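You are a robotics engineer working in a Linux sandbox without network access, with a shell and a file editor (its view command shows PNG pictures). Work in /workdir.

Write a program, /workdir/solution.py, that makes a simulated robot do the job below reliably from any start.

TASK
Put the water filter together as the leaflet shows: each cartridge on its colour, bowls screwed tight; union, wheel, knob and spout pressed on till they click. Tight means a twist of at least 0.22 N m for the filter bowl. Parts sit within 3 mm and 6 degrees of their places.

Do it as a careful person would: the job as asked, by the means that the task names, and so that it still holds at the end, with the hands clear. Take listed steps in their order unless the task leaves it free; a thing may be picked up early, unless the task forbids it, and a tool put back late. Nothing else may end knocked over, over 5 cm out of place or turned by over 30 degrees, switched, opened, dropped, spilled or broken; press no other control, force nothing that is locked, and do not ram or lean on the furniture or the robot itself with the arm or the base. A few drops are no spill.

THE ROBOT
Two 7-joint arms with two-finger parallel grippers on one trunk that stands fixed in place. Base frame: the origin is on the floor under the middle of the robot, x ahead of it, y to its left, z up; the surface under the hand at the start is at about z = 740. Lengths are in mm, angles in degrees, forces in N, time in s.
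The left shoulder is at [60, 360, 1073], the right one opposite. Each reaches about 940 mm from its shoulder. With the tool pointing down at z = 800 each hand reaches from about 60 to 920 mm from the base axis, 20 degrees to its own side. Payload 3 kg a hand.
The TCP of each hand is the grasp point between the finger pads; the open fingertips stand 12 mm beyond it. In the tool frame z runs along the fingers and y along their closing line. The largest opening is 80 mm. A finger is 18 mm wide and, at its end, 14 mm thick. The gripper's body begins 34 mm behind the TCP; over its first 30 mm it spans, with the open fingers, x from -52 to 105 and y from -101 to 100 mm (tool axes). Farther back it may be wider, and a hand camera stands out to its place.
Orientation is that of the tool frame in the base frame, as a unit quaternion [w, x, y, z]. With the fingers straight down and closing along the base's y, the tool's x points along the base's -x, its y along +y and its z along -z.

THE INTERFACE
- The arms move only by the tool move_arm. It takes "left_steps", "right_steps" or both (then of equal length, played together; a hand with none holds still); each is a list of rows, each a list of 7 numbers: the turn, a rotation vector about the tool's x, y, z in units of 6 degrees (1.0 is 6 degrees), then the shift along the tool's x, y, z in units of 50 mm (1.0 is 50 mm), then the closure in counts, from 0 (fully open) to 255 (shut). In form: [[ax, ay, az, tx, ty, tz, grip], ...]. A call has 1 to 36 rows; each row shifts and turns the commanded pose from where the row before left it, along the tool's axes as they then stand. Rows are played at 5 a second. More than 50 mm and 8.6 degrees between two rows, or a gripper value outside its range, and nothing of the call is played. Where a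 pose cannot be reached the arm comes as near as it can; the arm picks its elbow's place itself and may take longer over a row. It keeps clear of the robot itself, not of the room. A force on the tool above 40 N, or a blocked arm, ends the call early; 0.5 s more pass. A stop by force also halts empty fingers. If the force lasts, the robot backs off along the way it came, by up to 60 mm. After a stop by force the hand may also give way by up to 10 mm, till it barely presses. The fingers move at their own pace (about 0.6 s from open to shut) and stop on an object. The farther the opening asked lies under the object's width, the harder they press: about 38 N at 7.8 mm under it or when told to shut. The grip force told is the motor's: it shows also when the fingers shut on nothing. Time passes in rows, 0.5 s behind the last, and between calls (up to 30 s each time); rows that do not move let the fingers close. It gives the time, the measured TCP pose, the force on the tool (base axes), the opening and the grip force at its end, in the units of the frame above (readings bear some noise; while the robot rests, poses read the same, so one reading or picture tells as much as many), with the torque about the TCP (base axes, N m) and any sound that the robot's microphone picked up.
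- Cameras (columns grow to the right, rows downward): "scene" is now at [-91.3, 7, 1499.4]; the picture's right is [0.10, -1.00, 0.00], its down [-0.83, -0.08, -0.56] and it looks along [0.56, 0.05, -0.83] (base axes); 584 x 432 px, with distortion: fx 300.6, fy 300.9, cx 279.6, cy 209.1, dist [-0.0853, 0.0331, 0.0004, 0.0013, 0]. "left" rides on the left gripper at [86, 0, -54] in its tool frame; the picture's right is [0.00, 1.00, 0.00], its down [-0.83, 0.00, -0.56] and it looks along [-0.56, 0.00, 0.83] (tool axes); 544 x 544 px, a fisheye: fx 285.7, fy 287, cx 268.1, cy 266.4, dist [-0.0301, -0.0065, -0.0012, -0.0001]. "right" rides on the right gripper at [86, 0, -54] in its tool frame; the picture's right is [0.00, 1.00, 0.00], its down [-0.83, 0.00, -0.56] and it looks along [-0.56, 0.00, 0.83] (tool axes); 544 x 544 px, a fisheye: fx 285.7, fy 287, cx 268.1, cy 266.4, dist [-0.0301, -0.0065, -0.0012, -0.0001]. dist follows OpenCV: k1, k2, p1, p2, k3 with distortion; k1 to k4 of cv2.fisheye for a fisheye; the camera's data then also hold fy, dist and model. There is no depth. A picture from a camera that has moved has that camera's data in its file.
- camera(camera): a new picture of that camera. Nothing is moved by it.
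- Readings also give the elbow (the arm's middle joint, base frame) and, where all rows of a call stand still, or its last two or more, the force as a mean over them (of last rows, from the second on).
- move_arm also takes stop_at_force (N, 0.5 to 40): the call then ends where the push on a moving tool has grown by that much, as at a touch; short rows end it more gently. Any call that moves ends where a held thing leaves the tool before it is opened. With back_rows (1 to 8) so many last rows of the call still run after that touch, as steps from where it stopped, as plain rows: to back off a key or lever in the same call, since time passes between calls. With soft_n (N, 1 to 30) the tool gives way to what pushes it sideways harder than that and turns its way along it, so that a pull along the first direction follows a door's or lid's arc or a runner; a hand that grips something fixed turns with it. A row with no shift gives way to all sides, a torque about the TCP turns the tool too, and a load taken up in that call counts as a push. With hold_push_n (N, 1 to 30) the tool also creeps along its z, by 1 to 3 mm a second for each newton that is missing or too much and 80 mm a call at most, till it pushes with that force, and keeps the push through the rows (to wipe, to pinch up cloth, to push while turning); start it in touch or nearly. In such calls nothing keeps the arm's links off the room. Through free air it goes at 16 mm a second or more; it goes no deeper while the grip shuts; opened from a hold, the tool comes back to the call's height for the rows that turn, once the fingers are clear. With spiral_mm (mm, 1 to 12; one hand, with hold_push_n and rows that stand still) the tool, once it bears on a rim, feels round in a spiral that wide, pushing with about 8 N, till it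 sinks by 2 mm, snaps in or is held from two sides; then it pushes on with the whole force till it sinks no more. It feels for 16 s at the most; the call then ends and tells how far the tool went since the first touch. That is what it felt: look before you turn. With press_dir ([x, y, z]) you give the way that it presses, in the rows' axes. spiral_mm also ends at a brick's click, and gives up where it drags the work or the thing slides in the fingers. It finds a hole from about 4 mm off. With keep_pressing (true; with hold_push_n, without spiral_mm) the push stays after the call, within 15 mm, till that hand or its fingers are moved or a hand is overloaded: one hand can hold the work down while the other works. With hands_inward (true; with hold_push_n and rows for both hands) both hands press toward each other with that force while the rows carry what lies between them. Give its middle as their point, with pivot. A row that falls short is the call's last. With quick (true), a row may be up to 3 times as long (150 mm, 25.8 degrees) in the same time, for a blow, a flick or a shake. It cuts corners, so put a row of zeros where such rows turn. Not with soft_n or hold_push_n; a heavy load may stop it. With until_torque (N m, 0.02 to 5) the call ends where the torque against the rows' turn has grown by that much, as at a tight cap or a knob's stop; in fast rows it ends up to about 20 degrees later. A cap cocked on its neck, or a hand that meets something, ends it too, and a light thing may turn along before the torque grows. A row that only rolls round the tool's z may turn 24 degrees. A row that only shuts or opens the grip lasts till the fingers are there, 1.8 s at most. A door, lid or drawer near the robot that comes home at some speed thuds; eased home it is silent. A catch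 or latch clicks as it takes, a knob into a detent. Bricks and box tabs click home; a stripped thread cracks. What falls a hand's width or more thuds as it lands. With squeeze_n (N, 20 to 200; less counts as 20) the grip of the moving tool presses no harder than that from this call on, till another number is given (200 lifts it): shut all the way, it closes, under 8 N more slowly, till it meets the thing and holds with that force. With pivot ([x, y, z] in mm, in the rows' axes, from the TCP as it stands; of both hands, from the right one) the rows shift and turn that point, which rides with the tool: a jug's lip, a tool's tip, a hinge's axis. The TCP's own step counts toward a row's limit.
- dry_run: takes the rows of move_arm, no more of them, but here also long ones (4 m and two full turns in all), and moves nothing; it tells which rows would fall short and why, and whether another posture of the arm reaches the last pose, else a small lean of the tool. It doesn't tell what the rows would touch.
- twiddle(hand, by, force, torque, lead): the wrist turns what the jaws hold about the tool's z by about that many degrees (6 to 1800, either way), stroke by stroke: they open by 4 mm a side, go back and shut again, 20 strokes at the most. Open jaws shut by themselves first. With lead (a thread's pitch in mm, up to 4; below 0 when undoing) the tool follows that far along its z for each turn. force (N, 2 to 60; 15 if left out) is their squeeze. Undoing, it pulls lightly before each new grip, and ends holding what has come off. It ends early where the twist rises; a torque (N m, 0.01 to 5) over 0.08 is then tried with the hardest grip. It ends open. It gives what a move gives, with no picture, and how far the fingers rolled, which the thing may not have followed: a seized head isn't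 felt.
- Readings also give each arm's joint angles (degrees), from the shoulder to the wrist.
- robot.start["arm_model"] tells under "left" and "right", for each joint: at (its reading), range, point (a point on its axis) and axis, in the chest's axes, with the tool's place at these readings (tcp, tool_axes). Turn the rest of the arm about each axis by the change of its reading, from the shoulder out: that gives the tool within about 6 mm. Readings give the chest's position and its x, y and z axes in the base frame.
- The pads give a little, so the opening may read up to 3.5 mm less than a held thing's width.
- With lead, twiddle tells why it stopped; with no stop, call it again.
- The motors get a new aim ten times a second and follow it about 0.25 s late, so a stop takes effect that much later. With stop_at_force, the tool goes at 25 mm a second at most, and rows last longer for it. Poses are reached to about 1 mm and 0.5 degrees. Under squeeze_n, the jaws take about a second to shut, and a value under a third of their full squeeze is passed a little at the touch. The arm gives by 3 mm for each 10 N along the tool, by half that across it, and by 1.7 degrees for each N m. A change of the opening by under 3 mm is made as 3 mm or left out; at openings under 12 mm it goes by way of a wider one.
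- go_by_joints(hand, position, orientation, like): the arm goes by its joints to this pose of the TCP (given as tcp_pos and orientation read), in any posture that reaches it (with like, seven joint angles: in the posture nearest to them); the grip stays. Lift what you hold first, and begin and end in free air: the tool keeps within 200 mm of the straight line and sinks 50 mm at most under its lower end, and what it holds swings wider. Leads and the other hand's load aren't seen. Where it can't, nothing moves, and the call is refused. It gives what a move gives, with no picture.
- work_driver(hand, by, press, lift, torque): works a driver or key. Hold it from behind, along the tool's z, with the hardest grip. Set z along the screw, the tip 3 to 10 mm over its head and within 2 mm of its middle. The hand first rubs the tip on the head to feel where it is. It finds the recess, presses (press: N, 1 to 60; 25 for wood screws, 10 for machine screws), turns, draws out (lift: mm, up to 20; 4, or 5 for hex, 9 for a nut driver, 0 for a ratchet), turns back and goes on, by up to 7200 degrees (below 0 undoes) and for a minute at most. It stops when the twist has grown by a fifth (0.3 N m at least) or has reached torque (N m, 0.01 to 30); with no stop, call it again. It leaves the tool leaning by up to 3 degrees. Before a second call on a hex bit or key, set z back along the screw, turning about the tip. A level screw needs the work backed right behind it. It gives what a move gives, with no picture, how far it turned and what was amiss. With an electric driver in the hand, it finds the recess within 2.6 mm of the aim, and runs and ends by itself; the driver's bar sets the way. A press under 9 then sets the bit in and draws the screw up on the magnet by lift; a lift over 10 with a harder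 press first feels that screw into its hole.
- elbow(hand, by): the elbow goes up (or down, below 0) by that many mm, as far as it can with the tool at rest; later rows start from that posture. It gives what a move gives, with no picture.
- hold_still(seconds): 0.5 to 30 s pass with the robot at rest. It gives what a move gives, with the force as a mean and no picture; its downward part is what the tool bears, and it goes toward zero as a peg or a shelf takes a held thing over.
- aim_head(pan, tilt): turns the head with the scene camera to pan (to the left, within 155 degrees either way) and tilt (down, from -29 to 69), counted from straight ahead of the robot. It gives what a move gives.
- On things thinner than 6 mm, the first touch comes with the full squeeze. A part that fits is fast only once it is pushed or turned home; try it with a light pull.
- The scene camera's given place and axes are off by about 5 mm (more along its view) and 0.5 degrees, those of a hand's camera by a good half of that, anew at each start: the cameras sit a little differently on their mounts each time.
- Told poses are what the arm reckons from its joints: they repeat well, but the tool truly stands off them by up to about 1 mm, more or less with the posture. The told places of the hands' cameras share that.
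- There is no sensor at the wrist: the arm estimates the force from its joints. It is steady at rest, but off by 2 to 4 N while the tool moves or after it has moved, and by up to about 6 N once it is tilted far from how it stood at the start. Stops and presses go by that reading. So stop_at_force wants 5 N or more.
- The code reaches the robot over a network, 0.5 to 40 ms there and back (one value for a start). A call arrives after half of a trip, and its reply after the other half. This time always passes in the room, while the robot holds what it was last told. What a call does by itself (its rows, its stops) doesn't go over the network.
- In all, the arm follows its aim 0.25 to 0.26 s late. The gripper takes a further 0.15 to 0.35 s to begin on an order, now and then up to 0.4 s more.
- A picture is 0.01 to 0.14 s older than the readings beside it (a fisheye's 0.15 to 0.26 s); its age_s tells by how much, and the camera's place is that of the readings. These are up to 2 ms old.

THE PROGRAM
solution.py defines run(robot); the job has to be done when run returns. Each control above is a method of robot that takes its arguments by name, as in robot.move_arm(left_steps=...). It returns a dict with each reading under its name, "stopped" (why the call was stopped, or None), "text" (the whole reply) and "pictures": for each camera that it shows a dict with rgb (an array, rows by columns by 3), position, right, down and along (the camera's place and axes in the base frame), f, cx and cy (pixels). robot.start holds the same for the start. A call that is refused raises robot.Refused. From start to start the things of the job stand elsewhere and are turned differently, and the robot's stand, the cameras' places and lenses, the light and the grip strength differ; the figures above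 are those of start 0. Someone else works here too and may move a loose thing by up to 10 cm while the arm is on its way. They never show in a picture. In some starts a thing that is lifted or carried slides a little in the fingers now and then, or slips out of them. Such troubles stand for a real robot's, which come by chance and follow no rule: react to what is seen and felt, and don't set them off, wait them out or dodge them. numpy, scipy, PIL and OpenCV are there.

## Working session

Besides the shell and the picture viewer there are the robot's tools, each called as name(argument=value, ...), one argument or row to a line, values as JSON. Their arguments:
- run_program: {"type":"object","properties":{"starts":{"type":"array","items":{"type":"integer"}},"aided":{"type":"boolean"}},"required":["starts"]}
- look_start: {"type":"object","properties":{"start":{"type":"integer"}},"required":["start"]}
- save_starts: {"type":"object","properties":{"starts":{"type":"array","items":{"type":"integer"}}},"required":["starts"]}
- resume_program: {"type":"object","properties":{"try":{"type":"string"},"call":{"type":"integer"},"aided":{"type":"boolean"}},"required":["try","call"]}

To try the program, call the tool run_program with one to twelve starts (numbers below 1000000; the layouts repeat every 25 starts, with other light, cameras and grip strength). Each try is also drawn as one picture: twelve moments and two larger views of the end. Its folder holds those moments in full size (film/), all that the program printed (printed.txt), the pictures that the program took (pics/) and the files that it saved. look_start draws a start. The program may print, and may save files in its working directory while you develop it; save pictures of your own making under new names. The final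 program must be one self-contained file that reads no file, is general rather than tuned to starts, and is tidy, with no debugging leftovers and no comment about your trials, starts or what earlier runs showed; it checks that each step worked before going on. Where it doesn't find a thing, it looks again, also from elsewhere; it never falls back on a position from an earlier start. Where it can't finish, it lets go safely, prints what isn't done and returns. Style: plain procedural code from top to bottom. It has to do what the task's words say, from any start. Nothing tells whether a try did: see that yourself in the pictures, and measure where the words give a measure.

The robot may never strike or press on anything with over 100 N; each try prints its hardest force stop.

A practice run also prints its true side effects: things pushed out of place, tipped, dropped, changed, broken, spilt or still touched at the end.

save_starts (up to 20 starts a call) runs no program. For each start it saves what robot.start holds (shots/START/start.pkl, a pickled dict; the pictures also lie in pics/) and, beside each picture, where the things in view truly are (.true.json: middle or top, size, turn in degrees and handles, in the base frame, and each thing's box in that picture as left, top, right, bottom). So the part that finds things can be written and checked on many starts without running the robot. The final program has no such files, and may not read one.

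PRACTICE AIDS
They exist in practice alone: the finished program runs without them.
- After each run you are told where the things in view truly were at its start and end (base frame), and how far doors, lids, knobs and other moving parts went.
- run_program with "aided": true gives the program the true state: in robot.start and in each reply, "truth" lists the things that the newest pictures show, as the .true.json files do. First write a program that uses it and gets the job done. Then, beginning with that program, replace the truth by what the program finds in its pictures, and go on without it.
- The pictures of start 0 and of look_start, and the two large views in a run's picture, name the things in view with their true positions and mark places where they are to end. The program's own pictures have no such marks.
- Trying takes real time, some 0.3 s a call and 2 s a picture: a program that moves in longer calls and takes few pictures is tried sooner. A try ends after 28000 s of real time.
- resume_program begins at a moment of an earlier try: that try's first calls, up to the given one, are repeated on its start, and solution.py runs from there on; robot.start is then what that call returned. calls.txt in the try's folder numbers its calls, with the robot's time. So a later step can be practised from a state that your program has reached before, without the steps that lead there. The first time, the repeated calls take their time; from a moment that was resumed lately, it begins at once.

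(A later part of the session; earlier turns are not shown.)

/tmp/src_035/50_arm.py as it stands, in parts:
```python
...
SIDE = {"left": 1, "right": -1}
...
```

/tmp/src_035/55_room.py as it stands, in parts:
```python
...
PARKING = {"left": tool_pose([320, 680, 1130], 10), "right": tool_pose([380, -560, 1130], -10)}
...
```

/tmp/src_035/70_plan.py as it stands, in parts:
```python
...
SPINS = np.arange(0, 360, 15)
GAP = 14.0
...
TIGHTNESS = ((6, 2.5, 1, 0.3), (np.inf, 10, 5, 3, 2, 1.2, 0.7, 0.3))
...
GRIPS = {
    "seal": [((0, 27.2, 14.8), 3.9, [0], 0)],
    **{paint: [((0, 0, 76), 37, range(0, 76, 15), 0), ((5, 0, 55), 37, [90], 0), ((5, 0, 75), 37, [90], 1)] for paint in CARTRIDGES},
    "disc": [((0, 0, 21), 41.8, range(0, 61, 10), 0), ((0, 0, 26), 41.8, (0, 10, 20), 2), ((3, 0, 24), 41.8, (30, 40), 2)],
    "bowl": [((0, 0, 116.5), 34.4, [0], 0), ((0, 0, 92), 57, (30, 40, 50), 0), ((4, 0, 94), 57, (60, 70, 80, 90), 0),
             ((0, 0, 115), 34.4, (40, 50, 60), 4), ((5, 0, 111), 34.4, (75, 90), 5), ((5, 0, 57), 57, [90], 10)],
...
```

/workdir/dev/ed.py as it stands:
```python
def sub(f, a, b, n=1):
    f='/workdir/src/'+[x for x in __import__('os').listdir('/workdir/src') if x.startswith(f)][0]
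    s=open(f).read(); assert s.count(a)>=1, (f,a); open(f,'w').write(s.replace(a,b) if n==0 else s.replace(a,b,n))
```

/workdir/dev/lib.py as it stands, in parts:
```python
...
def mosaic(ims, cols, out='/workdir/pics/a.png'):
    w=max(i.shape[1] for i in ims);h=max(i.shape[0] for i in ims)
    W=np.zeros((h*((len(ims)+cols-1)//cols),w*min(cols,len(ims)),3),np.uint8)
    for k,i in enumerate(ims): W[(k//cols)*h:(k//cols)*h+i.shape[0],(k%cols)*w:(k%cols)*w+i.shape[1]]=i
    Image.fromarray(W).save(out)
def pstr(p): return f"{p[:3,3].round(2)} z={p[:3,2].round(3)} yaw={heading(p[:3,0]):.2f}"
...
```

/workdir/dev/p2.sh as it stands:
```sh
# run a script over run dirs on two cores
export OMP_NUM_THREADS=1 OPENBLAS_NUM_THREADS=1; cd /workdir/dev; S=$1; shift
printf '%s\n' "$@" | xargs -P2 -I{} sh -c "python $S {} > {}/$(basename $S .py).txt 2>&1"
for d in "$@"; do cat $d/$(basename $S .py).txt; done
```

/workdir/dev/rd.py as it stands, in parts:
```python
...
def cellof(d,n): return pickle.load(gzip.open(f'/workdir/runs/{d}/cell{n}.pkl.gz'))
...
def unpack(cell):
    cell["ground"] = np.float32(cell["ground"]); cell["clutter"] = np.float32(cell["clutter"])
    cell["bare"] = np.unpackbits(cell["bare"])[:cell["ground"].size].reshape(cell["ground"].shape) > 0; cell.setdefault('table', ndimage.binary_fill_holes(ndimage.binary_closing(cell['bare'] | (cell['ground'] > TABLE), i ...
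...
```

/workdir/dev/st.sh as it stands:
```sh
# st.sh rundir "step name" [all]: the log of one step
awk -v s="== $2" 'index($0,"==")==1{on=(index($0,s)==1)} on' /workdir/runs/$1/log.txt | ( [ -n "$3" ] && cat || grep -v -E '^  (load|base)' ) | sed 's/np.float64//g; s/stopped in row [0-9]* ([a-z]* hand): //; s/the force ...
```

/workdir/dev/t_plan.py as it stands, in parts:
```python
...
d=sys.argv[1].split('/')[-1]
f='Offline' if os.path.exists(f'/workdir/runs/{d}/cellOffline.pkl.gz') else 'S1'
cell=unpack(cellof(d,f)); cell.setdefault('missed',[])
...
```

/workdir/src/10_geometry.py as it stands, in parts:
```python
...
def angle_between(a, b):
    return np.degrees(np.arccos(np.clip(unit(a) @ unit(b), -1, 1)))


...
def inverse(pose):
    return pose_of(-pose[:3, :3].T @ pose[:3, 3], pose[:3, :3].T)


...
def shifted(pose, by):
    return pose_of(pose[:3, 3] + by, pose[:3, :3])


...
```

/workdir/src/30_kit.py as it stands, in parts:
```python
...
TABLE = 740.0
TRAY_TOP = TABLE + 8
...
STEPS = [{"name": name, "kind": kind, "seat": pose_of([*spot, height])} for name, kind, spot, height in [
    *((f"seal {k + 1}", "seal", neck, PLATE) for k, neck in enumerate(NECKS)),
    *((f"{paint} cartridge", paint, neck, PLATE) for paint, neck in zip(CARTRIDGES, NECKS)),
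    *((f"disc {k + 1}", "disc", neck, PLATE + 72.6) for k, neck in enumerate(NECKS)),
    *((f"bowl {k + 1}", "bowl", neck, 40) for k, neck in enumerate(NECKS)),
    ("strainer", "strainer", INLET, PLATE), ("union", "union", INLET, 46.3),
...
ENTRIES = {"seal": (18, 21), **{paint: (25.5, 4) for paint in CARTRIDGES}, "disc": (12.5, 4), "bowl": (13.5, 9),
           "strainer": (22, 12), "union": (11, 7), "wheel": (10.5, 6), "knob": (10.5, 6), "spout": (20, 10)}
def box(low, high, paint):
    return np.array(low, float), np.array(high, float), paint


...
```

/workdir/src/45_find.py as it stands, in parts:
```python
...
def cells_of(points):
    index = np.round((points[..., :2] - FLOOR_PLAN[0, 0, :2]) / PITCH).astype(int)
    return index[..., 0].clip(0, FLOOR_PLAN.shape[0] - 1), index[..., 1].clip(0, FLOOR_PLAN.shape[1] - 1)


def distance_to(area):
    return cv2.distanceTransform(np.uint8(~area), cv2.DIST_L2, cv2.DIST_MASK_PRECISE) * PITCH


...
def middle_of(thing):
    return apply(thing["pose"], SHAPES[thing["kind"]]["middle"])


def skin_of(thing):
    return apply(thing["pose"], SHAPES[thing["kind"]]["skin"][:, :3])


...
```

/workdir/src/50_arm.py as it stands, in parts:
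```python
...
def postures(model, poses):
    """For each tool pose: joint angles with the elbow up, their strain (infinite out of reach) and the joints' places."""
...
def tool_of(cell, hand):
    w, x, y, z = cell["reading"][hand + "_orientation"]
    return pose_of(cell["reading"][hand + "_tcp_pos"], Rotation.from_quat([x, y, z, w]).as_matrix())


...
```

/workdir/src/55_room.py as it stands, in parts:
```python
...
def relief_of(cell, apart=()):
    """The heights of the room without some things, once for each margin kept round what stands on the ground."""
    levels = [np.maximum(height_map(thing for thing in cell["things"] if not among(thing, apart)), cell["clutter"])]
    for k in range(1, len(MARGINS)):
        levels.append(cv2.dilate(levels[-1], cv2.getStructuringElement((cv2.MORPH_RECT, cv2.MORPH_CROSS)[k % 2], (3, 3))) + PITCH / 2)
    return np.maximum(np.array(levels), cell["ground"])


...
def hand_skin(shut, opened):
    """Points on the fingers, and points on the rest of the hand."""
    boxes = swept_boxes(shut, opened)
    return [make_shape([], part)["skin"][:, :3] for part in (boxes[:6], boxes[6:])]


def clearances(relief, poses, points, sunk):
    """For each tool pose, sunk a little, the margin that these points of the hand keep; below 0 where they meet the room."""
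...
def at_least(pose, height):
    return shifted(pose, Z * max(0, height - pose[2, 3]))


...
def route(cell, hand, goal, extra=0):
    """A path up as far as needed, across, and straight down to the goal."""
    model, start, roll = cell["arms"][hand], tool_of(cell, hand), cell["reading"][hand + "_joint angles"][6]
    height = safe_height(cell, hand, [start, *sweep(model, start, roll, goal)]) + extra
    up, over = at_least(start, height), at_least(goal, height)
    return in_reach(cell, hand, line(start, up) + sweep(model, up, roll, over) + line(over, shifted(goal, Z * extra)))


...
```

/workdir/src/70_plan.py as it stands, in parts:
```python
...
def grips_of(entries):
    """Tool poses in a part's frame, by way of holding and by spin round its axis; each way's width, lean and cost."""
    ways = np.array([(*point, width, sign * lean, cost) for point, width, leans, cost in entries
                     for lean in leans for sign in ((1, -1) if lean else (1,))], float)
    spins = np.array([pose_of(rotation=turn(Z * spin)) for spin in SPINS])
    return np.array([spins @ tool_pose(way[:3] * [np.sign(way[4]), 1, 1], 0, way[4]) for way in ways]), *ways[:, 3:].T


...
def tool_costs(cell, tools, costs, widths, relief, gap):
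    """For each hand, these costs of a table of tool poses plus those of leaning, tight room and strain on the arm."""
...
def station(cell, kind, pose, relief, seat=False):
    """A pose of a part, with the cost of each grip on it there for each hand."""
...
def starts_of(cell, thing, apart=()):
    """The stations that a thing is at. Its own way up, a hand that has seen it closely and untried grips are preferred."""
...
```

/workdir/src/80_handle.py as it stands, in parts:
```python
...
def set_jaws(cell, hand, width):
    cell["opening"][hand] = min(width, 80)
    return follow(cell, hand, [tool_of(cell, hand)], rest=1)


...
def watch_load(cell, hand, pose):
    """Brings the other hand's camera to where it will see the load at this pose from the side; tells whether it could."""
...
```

View /tmp/m.png

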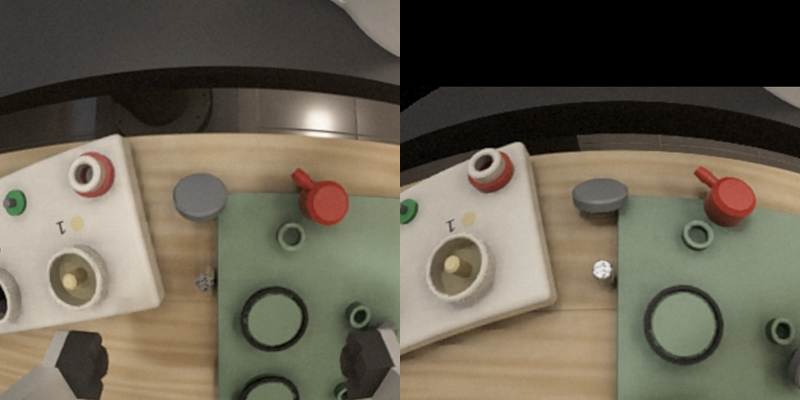

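```bash
cd /workdir/dev && cat > t_x.py <<'E'
from rd import *
cell=unpack(cellof('033_start37','Offline')); cell['missed']=[]
d=[t for t in cell['things'] if t['kind']=='disc' and middle_of(t)[0]<300][0]
print(pstr(d['pose']), skin_of(d)[:,2].min())
S=starts_of(cell,d)[0]; g,w,l,_=grips_of(GRIPS['disc']); T=S['pose']@g; relief=relief_of(cell,[d])
for h in SIDE: print('start',h,[(int(l[i]),SPINS[np.isfinite(r)].tolist(),r.min().round()) for i,r in enumerate(S[h]) if np.isfinite(r).any()])
for i in range(len(l)):
  for j in (0,12):
    t=T[i,j]; lean=angle_between(t[:3,2],-Z)
    if lean<62: print(l[i],SPINS[j],'lean',round(lean),t[:3,3].round(),[clearances(relief,[t],p,s)[0] for p,s in zip(hand_skin(w[i],w[i]+GAP),(1,5))],[postures(cell['arms'][h],[t])[1].round(1)[0] for h in SIDE])
E
python t_x.py | sed 's/np.float64//g'
```

```text
[287.43 152.65 742.45] z=[-0.572  0.018  0.82 ] yaw=150.03 739.8734178144348
start left []
start right []
0.0 0 lean 35 [275. 153. 760.] [(-2.0), (-2.0)] [(1.5), (0.0)]
0.0 180 lean 35 [275. 153. 760.] [(-2.0), (-2.0)] [(inf), (4.0)]
10.0 0 lean 45 [275. 153. 760.] [(-2.0), (-2.0)] [(1.7), (0.0)]
10.0 180 lean 25 [275. 153. 760.] [(-2.0), (-2.0)] [(inf), (3.4)]
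-10.0 0 lean 25 [275. 153. 760.] [(-2.0), (-2.0)] [(1.1), (0.0)]
-10.0 180 lean 45 [275. 153. 760.] [(-2.0), (-2.0)] [(inf), (4.1)]
20.0 0 lean 55 [275. 153. 760.] [(-2.0), (-2.0)] [(1.7), (0.0)]
20.0 180 lean 15 [275. 153. 760.] [(-2.0), (-2.0)] [(inf), (2.0)]
-20.0 0 lean 15 [275. 153. 760.] [(-2.0), (-2.0)] [(0.5), (0.0)]
-20.0 180 lean 55 [275. 153. 760.] [(-2.0), (-2.0)] [(inf), (4.6)]
30.0 180 lean 5 [275. 153. 760.] [(-2.0), (-2.0)] [(3.9), (0.3)]
-30.0 0 lean 5 [275. 153. 760.] [(-2.0), (-2.0)] [(3.9), (0.0)]
40.0 180 lean 5 [275. 153. 760.] [(-2.0), (-2.0)] [(2.1), (0.0)]
-40.0 0 lean 5 [275. 153. 760.] [(-2.0), (-2.0)] [(2.1), (0.0)]
50.0 180 lean 15 [275. 153. 760.] [(-2.0), (-2.0)] [(1.1), (0.0)]
-50.0 0 lean 15 [275. 153. 760.] [(-2.0), (-2.0)] [(1.4), (0.0)]
60.0 180 lean 25 [275. 153. 760.] [(-2.0), (-2.0)] [(0.4), (0.0)]
-60.0 0 lean 25 [275. 153. 760.] [(-2.0), (-2.0)] [(0.8), (0.0)]
0.0 0 lean 35 [273. 153. 764.] [(-2.0), (-2.0)] [(1.6), (0.0)]
0.0 180 lean 35 [273. 153. 764.] [(-2.0), (-2.0)] [(inf), (4.1)]
10.0 0 lean 45 [273. 153. 764.] [(-2.0), (-2.0)] [(1.8), (0.0)]
10.0 180 lean 25 [273. 153. 764.] [(-2.0), (-2.0)] [(inf), (3.5)]
-10.0 0 lean 25 [273. 153. 764.] [(-2.0), (-2.0)] [(1.1), (0.0)]
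-10.0 180 lean 45 [273. 153. 764.] [(-2.0), (-2.0)] [(inf), (4.2)]
20.0 0 lean 55 [273. 153. 764.] [(-2.0), (-2.0)] [(1.8), (0.0)]
20.0 180 lean 15 [273. 153. 764.] [(-2.0), (-2.0)] [(inf), (2.0)]
-20.0 0 lean 15 [273. 153. 764.] [(-2.0), (-2.0)] [(0.6), (0.0)]
-20.0 180 lean 55 [273. 153. 764.] [(-2.0), (-2.0)] [(inf), (4.7)]
30.0 180 lean 5 [276. 153. 764.] [(-2.0), (-2.0)] [(3.9), (0.3)]
-30.0 0 lean 5 [276. 153. 764.] [(-2.0), (-2.0)] [(3.9), (0.0)]
40.0 180 lean 5 [276. 153. 764.] [(-2.0), (-2.0)] [(2.1), (0.0)]
-40.0 0 lean 5 [276. 153. 764.] [(-2.0), (-2.0)] [(2.2), (0.0)]
```

```bash
cd /workdir/dev && cat > t_x.py <<'E'
from rd import *
def plan_im(cell,apart=(),box=(180,900,-650,750),sc=0.75):
    r=relief_of(cell,apart)[0]; im=cv2.applyColorMap(np.uint8(np.clip((r-735)*2.2,0,255)),cv2.COLORMAP_TURBO)[...,::-1].copy()
    im[cell['clutter']>0]=(255,0,255); im[~cell['table']&(r<=TABLE)]=(0,0,0)
    im=im[box[0]//2:box[1]//2,(box[2]+900)//2:(box[3]+900)//2][::-1,::-1]
    return cv2.resize(im,None,fx=sc,fy=sc,interpolation=cv2.INTER_AREA)
if __name__=='__main__':
    ims=[plan_im(unpack(cellof('033_start37','Offline')))]+[plan_im(unpack(cellof(f'035_start{s}','S1'))) for s in (38,39,40)]
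    mosaic(ims,2,'/tmp/m.png')
E
python t_x.py; cp t_x.py planim.py
```

```text
(no output)
```

View /tmp/m.png

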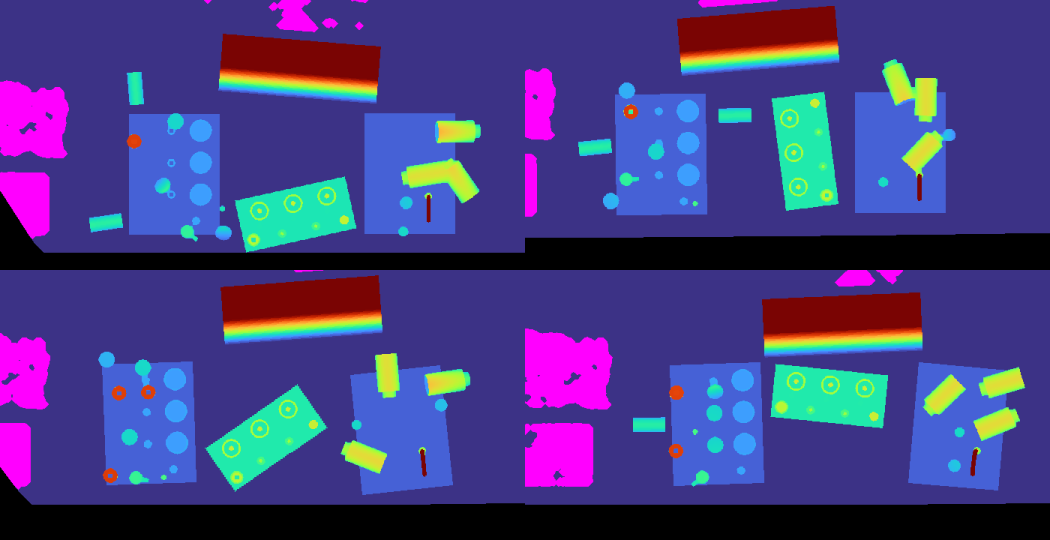

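```bash
cd /workdir/dev && cat > /tmp/e3.py <<'E'
from ed import sub
sub('70','GAP = 14.0\n','GAP, TIGHT_GAP = 14.0, 7.0\n')
sub('70','(np.inf, 10, 5, 3, 2, 1.2, 0.7, 0.3))','(20, 10, 5, 3, 2, 1.2, 0.7, 0.3))')
sub('70','zip(hand_skin(width, width + gap), (1, 5), TIGHTNESS)','zip(hand_skin(width, width + gap), (0, 1) if gap == TIGHT_GAP else (1, 5), TIGHTNESS)')
sub('70','def station(cell, kind, pose, relief, seat=False):','def station(cell, kind, pose, relief, gap=GAP, seat=False):')
sub('70','''    return {"pose": pose, **tool_costs(cell, tools, costs, widths, relief, 8 if seat else GAP)}''','''    return {"pose": pose, "gap": gap, **tool_costs(cell, tools, costs + 12 * (gap == TIGHT_GAP), widths, relief, gap)}''')
sub('70','''                    "from": start["pose"], "to"''','''                    "gap": start["gap"], "from": start["pose"], "to"''')
sub('70','''    starts = [{**station(cell, thing["kind"], shifted(pose, Z * sunk), relief), "thing": thing} for pose in poses]
    for start, hand in itertools.product(starts, SIDE):
        start[hand] += 2 * (thing.get("seen by") != hand) + 25 * (start is not starts[0])
''','''    starts = [{**station(cell, thing["kind"], shifted(pose, Z * sunk), relief, gap), "thing": thing}
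              for pose in poses for gap in (GAP, TIGHT_GAP)]
    for start, hand in itertools.product(starts, SIDE):
        start[hand] += 2 * (thing.get("seen by") != hand) + 25 * (start["pose"][:3, 2] @ thing["pose"][:3, 2] < 0)
''')
sub('70','''    goals = [{**station(cell, kind, seat, relief_of(cell), seat=True), "onward": 0}]''','''    goals = [{**station(cell, kind, seat, relief_of(cell), gap, seat=True), "onward": 0} for gap in (TIGHT_GAP + 1, TIGHT_GAP)]''')
sub('70','def starts_of(cell, thing, apart=()):','def starts_of(cell, thing):')
sub('70','[thing, *under, *apart]','[thing, *under]')
sub('70','''        cost = 150 * (max(clashes) - clashes[0]) - (room[cells_of(middle + NUDGE * way)] - room[cells_of(middle)]) / 3
''','''        cost = 150 * (max(clashes) - clashes[0]) - (room[cells_of(middle + NUDGE * way)] - room[cells_of(middle)]) / 3
        cost += 30 * (inland[cells_of(middle + NUDGE * way)] < min(60, inland[cells_of(middle)]))
''')
sub('70','''    room = np.minimum(distance_to((without[0] > TRAY_TOP + 15) | ~cell["table"]), 110)
''','''    room, inland = np.minimum(distance_to(without[0] > TRAY_TOP + 15), 110), distance_to(~cell["table"])
''')
sub('70','if cost < min(best["cost"], 5):','if cost < min(best["cost"], 15):')
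sub('80','''    cell["opening"][hand] = min(80, width + GAP)''','''    cell["opening"][hand] = min(80, width + move["gap"])''')
sub('80','''        set_jaws(cell, hand, width + GAP)
        back_off''','''        set_jaws(cell, hand, width + move["gap"])
        back_off''')
E
python - < /tmp/e3.py && sh p2.sh t_plan.py ../runs/033_start37 ../runs/033_start34 ../runs/033_start32 ../runs/033_start30; cat > t_x.py <<'E'
from rd import *
import lib
lib.note=lambda *a: print(*[np.round(x,1) if not isinstance(x,str) else x for x in a])
lib.take_route=lambda *a: None
d=sys.argv[1].split('/')[-1]
f='Offline' if os.path.exists(f'/workdir/runs/{d}/cellOffline.pkl.gz') else 'S1'
cell=unpack(cellof(d,f)); cell.setdefault('missed',[]); cell['opening']={'left':80,'right':80}; cell['held']={'left':None,'right':None}
def put(h,p):
    q=Rotation.from_matrix(p[:3,:3]).as_quat(); cell['reading'].update({h+'_tcp_pos':p[:3,3],h+'_orientation':q[[3,0,1,2]],h+'_width':80,h+'_joint angles':postures(cell['arms'][h],[p])[0][0]})
cell['reading']={}
for step in STEPS:
    kind=step['kind']; seat=cell['base']['pose']@step['seat']
    t=[t for t in cell['things'] if t['kind']==kind and 'seat' not in t][0]; cell['things']=[x for x in cell['things'] if x is not t]
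    if step['name'] in ('seal 1','orange cartridge','disc 1','bowl 3','strainer','union','wheel','knob','spout'):
        G=station(cell,kind,seat,relief_of(cell),8,seat=True); g,w,_,_=grips_of(GRIPS[kind]); h='left' if kind in ('seal','orange','disc','strainer','union') else 'right'
        if G[h].min()>G[OTHER[h]].min()+5: h=OTHER[h]
        i,j=np.unravel_index(G[h].argmin(),G[h].shape); cell['held']={'left':None,'right':None}; cell['held'][h]={'kind':kind,'grasp':inverse(g[i,j]),'width':w[i]}
        put(h,at_least(seat@g[i,j],950)); put(OTHER[h],PARKING[OTHER[h]]); t0=time.time(); print(step['name'],h,end=' '); watch_load(cell,h,shifted(seat,Z*(ENTRIES[kind][0]+7)))
    t['pose']=seat; t['seat']=step['seat']; cell['things'].append(t)
print(time.time()-t0)
E
cp t_x.py t_watch.py; sh p2.sh t_watch.py ../runs/035_start38 ../runs/035_start40 ../runs/033_start30 ../runs/033_start37 | paste - - -
```

```text
033_start37 20 cream cartridge: l16 L60 t0, r2 L0 | black cartridge: l19 L90 t90, l12 L45 | disc 3: r24 L20 | bowl 1: r14 L50 t0, r2 L0 | bowl 2: r14 L50 t0, r2 L0 | bowl 3: r13 L40 t0, r2 L0 | union: r9 L20
033_start34 18 bowl 1: r15 L50 t0, l2 L0 | bowl 2: r23 L60 t0, l2 L0 | bowl 3: r13 L50 t0, l2 L0 | strainer: l47 L90 t90, r12 L45
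033_start32 24 bowl 1: r31 L90 t90, r14 L60 t0, r2 L0 | bowl 2: r15 L60 t0, r2 L0 | bowl 3: r40 L90 t90, r14 L50 t0, r2 L0
033_start30 19 black cartridge: l20 L90 t90, r12 L45 | bowl 1: r14 L60 t0, l2 L0 | bowl 2: r14 L50 t0, r2 L0 | bowl 3: l15 L60 t0, r2 L0 | strainer: l12 L45
seal 1 left  watch [105 -24 340] 14.7 0.7 0.4	orange cartridge left  watch [ 60 -24 290] 5.7 1.0 0.0	disc 1 left  watch [120 -24 290] 12.6 0.7 0.4
bowl 3 right  watch [285 -24 290] 10.0 0.8 0.2	strainer left  watch [120 -24 340] 7.3 1.0 0.0	union left  watch [165 -24 290] 10.2 0.7 0.2
wheel right  watch [285 -12 290] 8.3 0.8 0.1	knob right  watch [285 -12 290] 7.2 0.8 0.0	spout right  watch [270 -24 290] 5.7 1.0 0.0
0.38911890983581543	seal 1 left  watch [105 -24 290] 7.1 1.0 0.1	orange cartridge left  watch [105 -24 340] 6.9 1.0 0.0
disc 1 left  watch [ 75 -24 290] 11.4 0.7 0.3	bowl 3 right  watch [330 -24 290] 8.3 1.0 0.2	strainer left  watch [ 30 -24 340] 8.8 1.0 0.1
union left  watch [ 90 -12 290] 7.6 0.9 0.1	wheel right  watch [240 -24 290] 9.1 0.9 0.2	knob right  watch [255 -24 340] 10.8 1.0 0.3
spout right  watch [300 -24 340] 6.7 1.0 0.0	0.43581318855285645	seal 1 left  watch [ 90 -24 290] 6.7 1.0 0.1
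orange cartridge left  watch [120 -24 340] 6.7 1.0 0.0	disc 1 left  watch [ 45 -24 340] 12.3 0.9 0.4	bowl 3 right  watch [285 -24 290] 9.9 0.8 0.2
strainer left  watch [ 60 -12 290] 7.2 0.9 0.1	union left  watch [ 45 -12 290] 7.4 0.9 0.1	wheel right  watch [255 -24 340] 12.4 0.9 0.4
knob right  watch [255 -24 340] 10.4 0.9 0.2	spout right  watch [285 -24 290] 5.7 1.0 0.0	0.4199063777923584
seal 1 left  watch [ 75 -24 290] 11.1 1.0 0.2	orange cartridge left  watch [105 -24 340] 7.3 0.9 0.0	disc 1 left  watch [120 -24 290] 12.8 0.6 0.3
bowl 3 right  watch [195 -24 290] 8.5 1.0 0.2	strainer left  watch [195 -24 290] 9.8 0.6 0.0	union left  watch [195 -24 290] 11.0 0.8 0.3
wheel right  watch [195 -24 290] 7.3 0.8 0.0	knob right  watch [195 -24 290] 7.0 0.8 0.0	spout right  watch [180 -24 340] 6.7 1.0 0.0
0.4323852062225342		
```

run_program(
  starts=[42,43,44,45,46],
  aided=true,
)

```text
start 42: the program ran to its end; ended at 1679 s after 615 calls; force stops 1, the hardest at 40 N; side effects: none; picture: runs/036_start42/film.png
truly, at the start (base frame, mm): filter base middle [352.0, -6.0, 770.0], turned 85.0 degrees; bowl seal middle [380.0, 213.0, 758.0], turned -90.0 degrees; sediment cartridge middle [490.0, 474.0, 758.0], turned 0.0 degrees; centring disc middle [608.0, 405.0, 751.0], turned 11.0 degrees; bowl seal middle [465.0, 213.0, 758.0], turned -90.0 degrees; carbon cartridge middle [501.0, 361.0, 790.0], turned 3.0 degrees; centring disc middle [404.0, 323.0, 759.0], turned -25.0 degrees; bowl seal middle [550.0, 213.0, 758.0], turned -90.0 degrees; mineral cartridge middle [310.0, 378.0, 790.0], turned -79.0 degrees; centring disc middle [550.0, 291.0, 760.0], turned -90.0 degrees; inlet strainer middle [430.0, 416.0, 756.0], turned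 -139.0 degrees; filter bowl middle [317.0, -294.0, 776.0], turned -110.0 degrees; filter bowl middle [426.0, -290.0, 776.0], turned 170.0 degrees; filter bowl middle [551.0, -426.0, 777.0], turned 166.0 degrees; hose union middle [305.0, 274.0, 764.0], turned -143.0 degrees; month wheel middle [417.0, -442.0, 756.0], turned -108.0 degrees
truly, at the end (base frame, mm): filter base middle [351.0, -6.0, 770.0], turned 85.0 degrees; bowl seal middle [329.0, 88.0, 777.0], turned -89.0 degrees; sediment cartridge middle [314.0, -95.0, 817.0], turned 10.0 degrees; centring disc middle [314.0, -95.0, 859.0], turned 21.0 degrees; bowl seal middle [322.0, -4.0, 777.0], turned -98.0 degrees; carbon cartridge middle [321.0, -3.0, 817.0], turned -18.0 degrees; centring disc middle [329.0, 88.0, 859.0], turned -89.0 degrees; bowl seal middle [313.0, -96.0, 777.0], turned -133.0 degrees; mineral cartridge middle [329.0, 89.0, 817.0], turned -37.0 degrees; centring disc middle [322.0, -3.0, 859.0], turned -95.0 degrees; filter bowl middle [321.0, -4.0, 837.0], turned 30.0 degrees; filter bowl middle [329.0, 88.0, 837.0], turned -120.0 degrees; filter bowl middle [313.0, -95.0, 837.0], turned 95.0 degrees; hose union middle [381.0, -142.0, 802.0], turned 85.0 degrees; month wheel middle [389.0, -56.0, 790.0], turned -69.0 degrees; flow knob middle [397.0, 36.0, 793.0], turned -125.0 degrees
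The filter is assembled.

start 43: the program ran to its end; ended at 1877 s after 761 calls; force stops 2, the hardest at 93 N; side effects: none; picture: runs/036_start43/film.png
truly, at the start (base frame, mm): filter base middle [473.0, 2.0, 770.0], turned -158.0 degrees; bowl seal middle [422.0, 257.0, 758.0], turned -93.0 degrees; sediment cartridge middle [555.0, 411.0, 790.0], turned -89.0 degrees; centring disc middle [427.0, 335.0, 760.0], turned -93.0 degrees; bowl seal middle [507.0, 252.0, 758.0], turned -93.0 degrees; carbon cartridge middle [619.0, 503.0, 759.0], turned 170.0 degrees; centring disc middle [512.0, 330.0, 760.0], turned -93.0 degrees; bowl seal middle [592.0, 248.0, 758.0], turned -93.0 degrees; mineral cartridge middle [444.0, 395.0, 790.0], turned 81.0 degrees; centring disc middle [616.0, 344.0, 759.0], turned 122.0 degrees; inlet strainer middle [388.0, 444.0, 764.0], turned 91.0 degrees; filter bowl middle [547.0, -222.0, 777.0], turned 144.0 degrees; filter bowl middle [485.0, -404.0, 776.0], turned -177.0 degrees; filter bowl middle [371.0, -398.0, 776.0], turned -145.0 degrees; hose union middle [342.0, 340.0, 764.0], turned -128.0 degrees; month wheel middle [311.0, -281.0, 753.0], turned -73.0 degrees
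truly, at the end (base frame, mm): filter base middle [469.0, 0.0, 770.0], turned -159.0 degrees; bowl seal middle [394.0, -62.0, 777.0], turned -78.0 degrees; sediment cartridge middle [566.0, 6.0, 817.0], turned -51.0 degrees; centring disc middle [480.0, -28.0, 859.0], turned -160.0 degrees; bowl seal middle [480.0, -28.0, 777.0], turned -101.0 degrees; carbon cartridge middle [480.0, -28.0, 817.0], turned 172.0 degrees; centring disc middle [566.0, 5.0, 859.0], turned -101.0 degrees; bowl seal middle [566.0, 5.0, 777.0], turned -85.0 degrees; mineral cartridge middle [394.0, -62.0, 817.0], turned -32.0 degrees; centring disc middle [394.0, -62.0, 859.0], turned 30.0 degrees; filter bowl middle [565.0, 5.0, 837.0], turned -102.0 degrees; filter bowl middle [480.0, -28.0, 837.0], turned 1.0 degrees; filter bowl middle [394.0, -62.0, 837.0], turned 17.0 degrees; hose union middle [577.0, 87.0, 802.0], turned -159.0 degrees; month wheel middle [496.0, 55.0, 790.0], turned 45.0 degrees; flow knob middle [411.0, 22.0, 793.0], turned 19.0 degrees
The filter is assembled.

start 44: the program ran to its end; ended at 2376 s after 862 calls; force stops 1, the hardest at 40 N; side effects: none; picture: runs/036_start44/film.png
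truly, at the start (base frame, mm): filter base middle [516.0, 60.0, 770.0], turned -168.0 degrees; bowl seal middle [465.0, 331.0, 758.0], turned -98.0 degrees; sediment cartridge middle [602.0, 567.0, 759.0], turned 171.0 degrees; centring disc middle [512.0, 481.0, 759.0], turned 171.0 degrees; bowl seal middle [549.0, 319.0, 758.0], turned -98.0 degrees; carbon cartridge middle [666.0, 493.0, 790.0], turned -171.0 degrees; centring disc middle [381.0, 376.0, 759.0], turned 21.0 degrees; bowl seal middle [633.0, 307.0, 758.0], turned -98.0 degrees; mineral cartridge middle [389.0, 519.0, 790.0], turned 9.0 degrees; centring disc middle [668.0, 400.0, 759.0], turned -133.0 degrees; inlet strainer middle [521.0, 428.0, 764.0], turned 104.0 degrees; filter bowl middle [406.0, -68.0, 768.0], turned 93.0 degrees; filter bowl middle [562.0, -365.0, 776.0], turned 148.0 degrees; filter bowl middle [533.0, -207.0, 777.0], turned 116.0 degrees; hose union middle [392.0, 448.0, 764.0], turned -13.0 degrees; month wheel middle [424.0, -234.0, 756.0], turned 66.0 degrees
truly, at the end (base frame, mm): filter base middle [516.0, 59.0, 770.0], turned -168.0 degrees; bowl seal middle [432.0, 9.0, 777.0], turned -146.0 degrees; sediment cartridge middle [612.0, 49.0, 817.0], turned -62.0 degrees; centring disc middle [612.0, 49.0, 859.0], turned 110.0 degrees; bowl seal middle [523.0, 29.0, 777.0], turned 132.0 degrees; carbon cartridge middle [522.0, 30.0, 817.0], turned 22.0 degrees; centring disc middle [433.0, 11.0, 859.0], turned -12.0 degrees; bowl seal middle [612.0, 49.0, 777.0], turned -42.0 degrees; mineral cartridge middle [433.0, 11.0, 817.0], turned -65.0 degrees; centring disc middle [522.0, 29.0, 859.0], turned 148.0 degrees; filter bowl middle [432.0, 10.0, 837.0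], turned -131.0 degrees; filter bowl middle [522.0, 30.0, 837.0], turned 137.0 degrees; filter bowl middle [612.0, 49.0, 837.0], turned 173.0 degrees; hose union middle [637.0, 128.0, 802.0], turned -168.0 degrees; month wheel middle [461.0, -131.0, 756.0], turned 163.0 degrees; flow knob middle [573.0, -126.0, 752.0], turned 166.0 degrees
Not done: wheel, knob, spout

start 45: the program ran to its end; ended at 1553 s after 580 calls; force stops 1, the hardest at 40 N; side effects: none; picture: runs/036_start45/film.png
truly, at the start (base frame, mm): filter base middle [514.0, 158.0, 770.0], turned -173.0 degrees; bowl seal middle [479.0, 344.0, 758.0], turned -90.0 degrees; sediment cartridge middle [399.0, 508.0, 790.0], turned -83.0 degrees; centring disc middle [574.0, 515.0, 759.0], turned -20.0 degrees; bowl seal middle [564.0, 344.0, 758.0], turned -90.0 degrees; carbon cartridge middle [442.0, 429.0, 790.0], turned -154.0 degrees; centring disc middle [529.0, 420.0, 759.0], turned -135.0 degrees; bowl seal middle [649.0, 344.0, 758.0], turned -90.0 degrees; mineral cartridge middle [505.0, 488.0, 790.0], turned 168.0 degrees; centring disc middle [707.0, 494.0, 751.0], turned 37.0 degrees; inlet strainer middle [385.0, 561.0, 756.0], turned 174.0 degrees; filter bowl middle [674.0, -158.0, 777.0], turned -176.0 degrees; filter bowl middle [694.0, -279.0, 776.0], turned -102.0 degrees; filter bowl middle [390.0, -227.0, 776.0], turned 139.0 degrees; hose union middle [362.0, 402.0, 761.0], turned -104.0 degrees; month wheel middle [575.0, -156.0, 756.0], turned -178.0 degrees
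truly, at the end (base frame, mm): filter base middle [513.0, 156.0, 770.0], turned -173.0 degrees; bowl seal middle [426.0, 116.0, 777.0], turned -113.0 degrees; sediment cartridge middle [608.0, 138.0, 817.0], turned -91.0 degrees; centring disc middle [608.0, 138.0, 859.0], turned -66.0 degrees; bowl seal middle [608.0, 138.0, 777.0], turned -143.0 degrees; carbon cartridge middle [517.0, 127.0, 817.0], turned 85.0 degrees; centring disc middle [425.0, 115.0, 859.0], turned 7.0 degrees; bowl seal middle [517.0, 126.0, 777.0], turned -145.0 degrees; mineral cartridge middle [425.0, 115.0, 817.0], turned 38.0 degrees; centring disc middle [517.0, 127.0, 859.0], turned -16.0 degrees; filter bowl middle [608.0, 138.0, 837.0], turned -132.0 degrees; filter bowl middle [517.0, 127.0, 837.0], turned -176.0 degrees; filter bowl middle [425.0, 115.0, 837.0], turned -79.0 degrees; hose union middle [639.0, 214.0, 802.0], turned -173.0 degrees; month wheel middle [553.0, 204.0, 790.0], turned 131.0 degrees; flow knob middle [462.0, 192.0, 793.0], turned -5.0 degrees
The filter is assembled.

start 46: the program crashed; ended at 1220 s after 576 calls; force stops 0; side effects: none; picture: runs/036_start46/film.png
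truly, at the start (base frame, mm): filter base middle [415.0, -12.0, 770.0], turned 158.0 degrees; bowl seal middle [383.0, 229.0, 758.0], turned -92.0 degrees; sediment cartridge middle [302.0, 330.0, 790.0], turned -46.0 degrees; centring disc middle [284.0, 212.0, 759.0], turned -35.0 degrees; bowl seal middle [468.0, 227.0, 758.0], turned -92.0 degrees; carbon cartridge middle [664.0, 398.0, 758.0], turned 90.0 degrees; centring disc middle [265.0, 397.0, 751.0], turned 96.0 degrees; bowl seal middle [553.0, 225.0, 758.0], turned -92.0 degrees; mineral cartridge middle [599.0, 299.0, 790.0], turned 101.0 degrees; centring disc middle [536.0, 384.0, 759.0], turned -178.0 degrees; inlet strainer middle [541.0, 159.0, 747.0], turned -1.0 degrees; filter bowl middle [647.0, -322.0, 768.0], turned 53.0 degrees; filter bowl middle [502.0, -446.0, 776.0], turned -147.0 degrees; filter bowl middle [447.0, -342.0, 777.0], turned 107.0 degrees; hose union middle [381.0, 367.0, 764.0], turned 51.0 degrees; month wheel middle [331.0, -296.0, 756.0], turned -149.0 degrees
truly, at the end (base frame, mm): filter base middle [415.0, -12.0, 770.0], turned 158.0 degrees; bowl seal middle [318.0, -7.0, 779.0], turned -23.0 degrees; bowl seal middle [404.0, -41.0, 778.0], turned -99.0 degrees; carbon cartridge middle [405.0, -40.0, 817.0], turned -92.0 degrees; centring disc middle [265.0, 398.0, 751.0], turned 95.0 degrees; bowl seal middle [489.0, -75.0, 777.0], turned 37.0 degrees; mineral cartridge middle [318.0, -6.0, 817.0], turned 34.0 degrees; inlet strainer middle [541.0, 159.0, 747.0], turned -1.0 degrees; filter bowl middle [647.0, -322.0, 768.0], turned 53.0 degrees; filter bowl middle [502.0, -446.0, 776.0], turned -147.0 degrees; hose union middle [381.0, 367.0, 764.0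], turned 51.0 degrees; month wheel middle [331.0, -296.0, 756.0], turned -149.0 degrees; drying board middle [440.0, 300.0, 750.0], turned -91.0 degrees; wooden knob middle [308.0, 665.0, 767.0], turned -90.0 degrees; drip dish middle [395.0, 665.0, 763.0], turned -90.0 degrees; drying board middle [355.0, 710.0, 744.0], turned -90.0 degrees
Traceback (most recent call last):
  File "solution.py", line 1882, in run
    if not any(advance(cell, step) for _ in range(TRIES)):
           ~~~^^^^^^^^^^^^^^^^^^^^^^^^^^^^^^^^^^^^^^^^^^^
  File "solution.py", line 1882, in <genexpr>
    if not any(advance(cell, step) for _ in range(TRIES)):
               ~~~~~~~^^^^^^^^^^^^
  File "solution.py", line 1837, in advance
    if cell["unsure"] and not survey(cell):
                              ~~~~~~^^^^^^
  File "solution.py", line 1176, in survey
    views = [view_from(cell, hand, tool_pose([x + aside[0], SIDE[hand] * y + aside[1], TABLE + 320], 0, tilt))
             ~~~~~~~~~^^^^^^^^^^^^^^^^^^^^^^^^^^^^^^^^^^^^^^^^^^^^^^^^^^^^^^^^^^^^^^^^^^^^^^^^^^^^^^^^^^^^^^^^
  File "solution.py", line 1112, in view_from
    travel(cell, hand, at_least(pose, safe_height(cell, hand, [pose])), rest=4)
    ~~~~~~^^^^^^^^^^^^^^^^^^^^^^^^^^^^^^^^^^^^^^^^^^^^^^^^^^^^^^^^^^^^^^^^^^^^^
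  File "solution.py", line 1078, in travel
    take_route(cell, hand, goal, rest)
    ~~~~~~~~~~^^^^^^^^^^^^^^^^^^^^^^^^
  File "solution.py", line 1066, in take_route
    if "force" not in str(follow(cell, hand, route(cell, hand, goal, extra), rest)["stopped"]):
                          ~~~~~~^^^^^^^^^^^^^^^^^^^^^^^^^^^^^^^^^^^^^^^^^^^^^^^^^^
  File "solution.py", line 976, in follow
    reply = command(cell, "move_arm", **{hand + "_steps": rows_along(cell, hand, list(part))}, **options)
  File "solution.py", line 916, in command
    reply = getattr(cell["robot"], name)(**arguments)
Refused: row 1 steps farther than a row can; nothing moved
```

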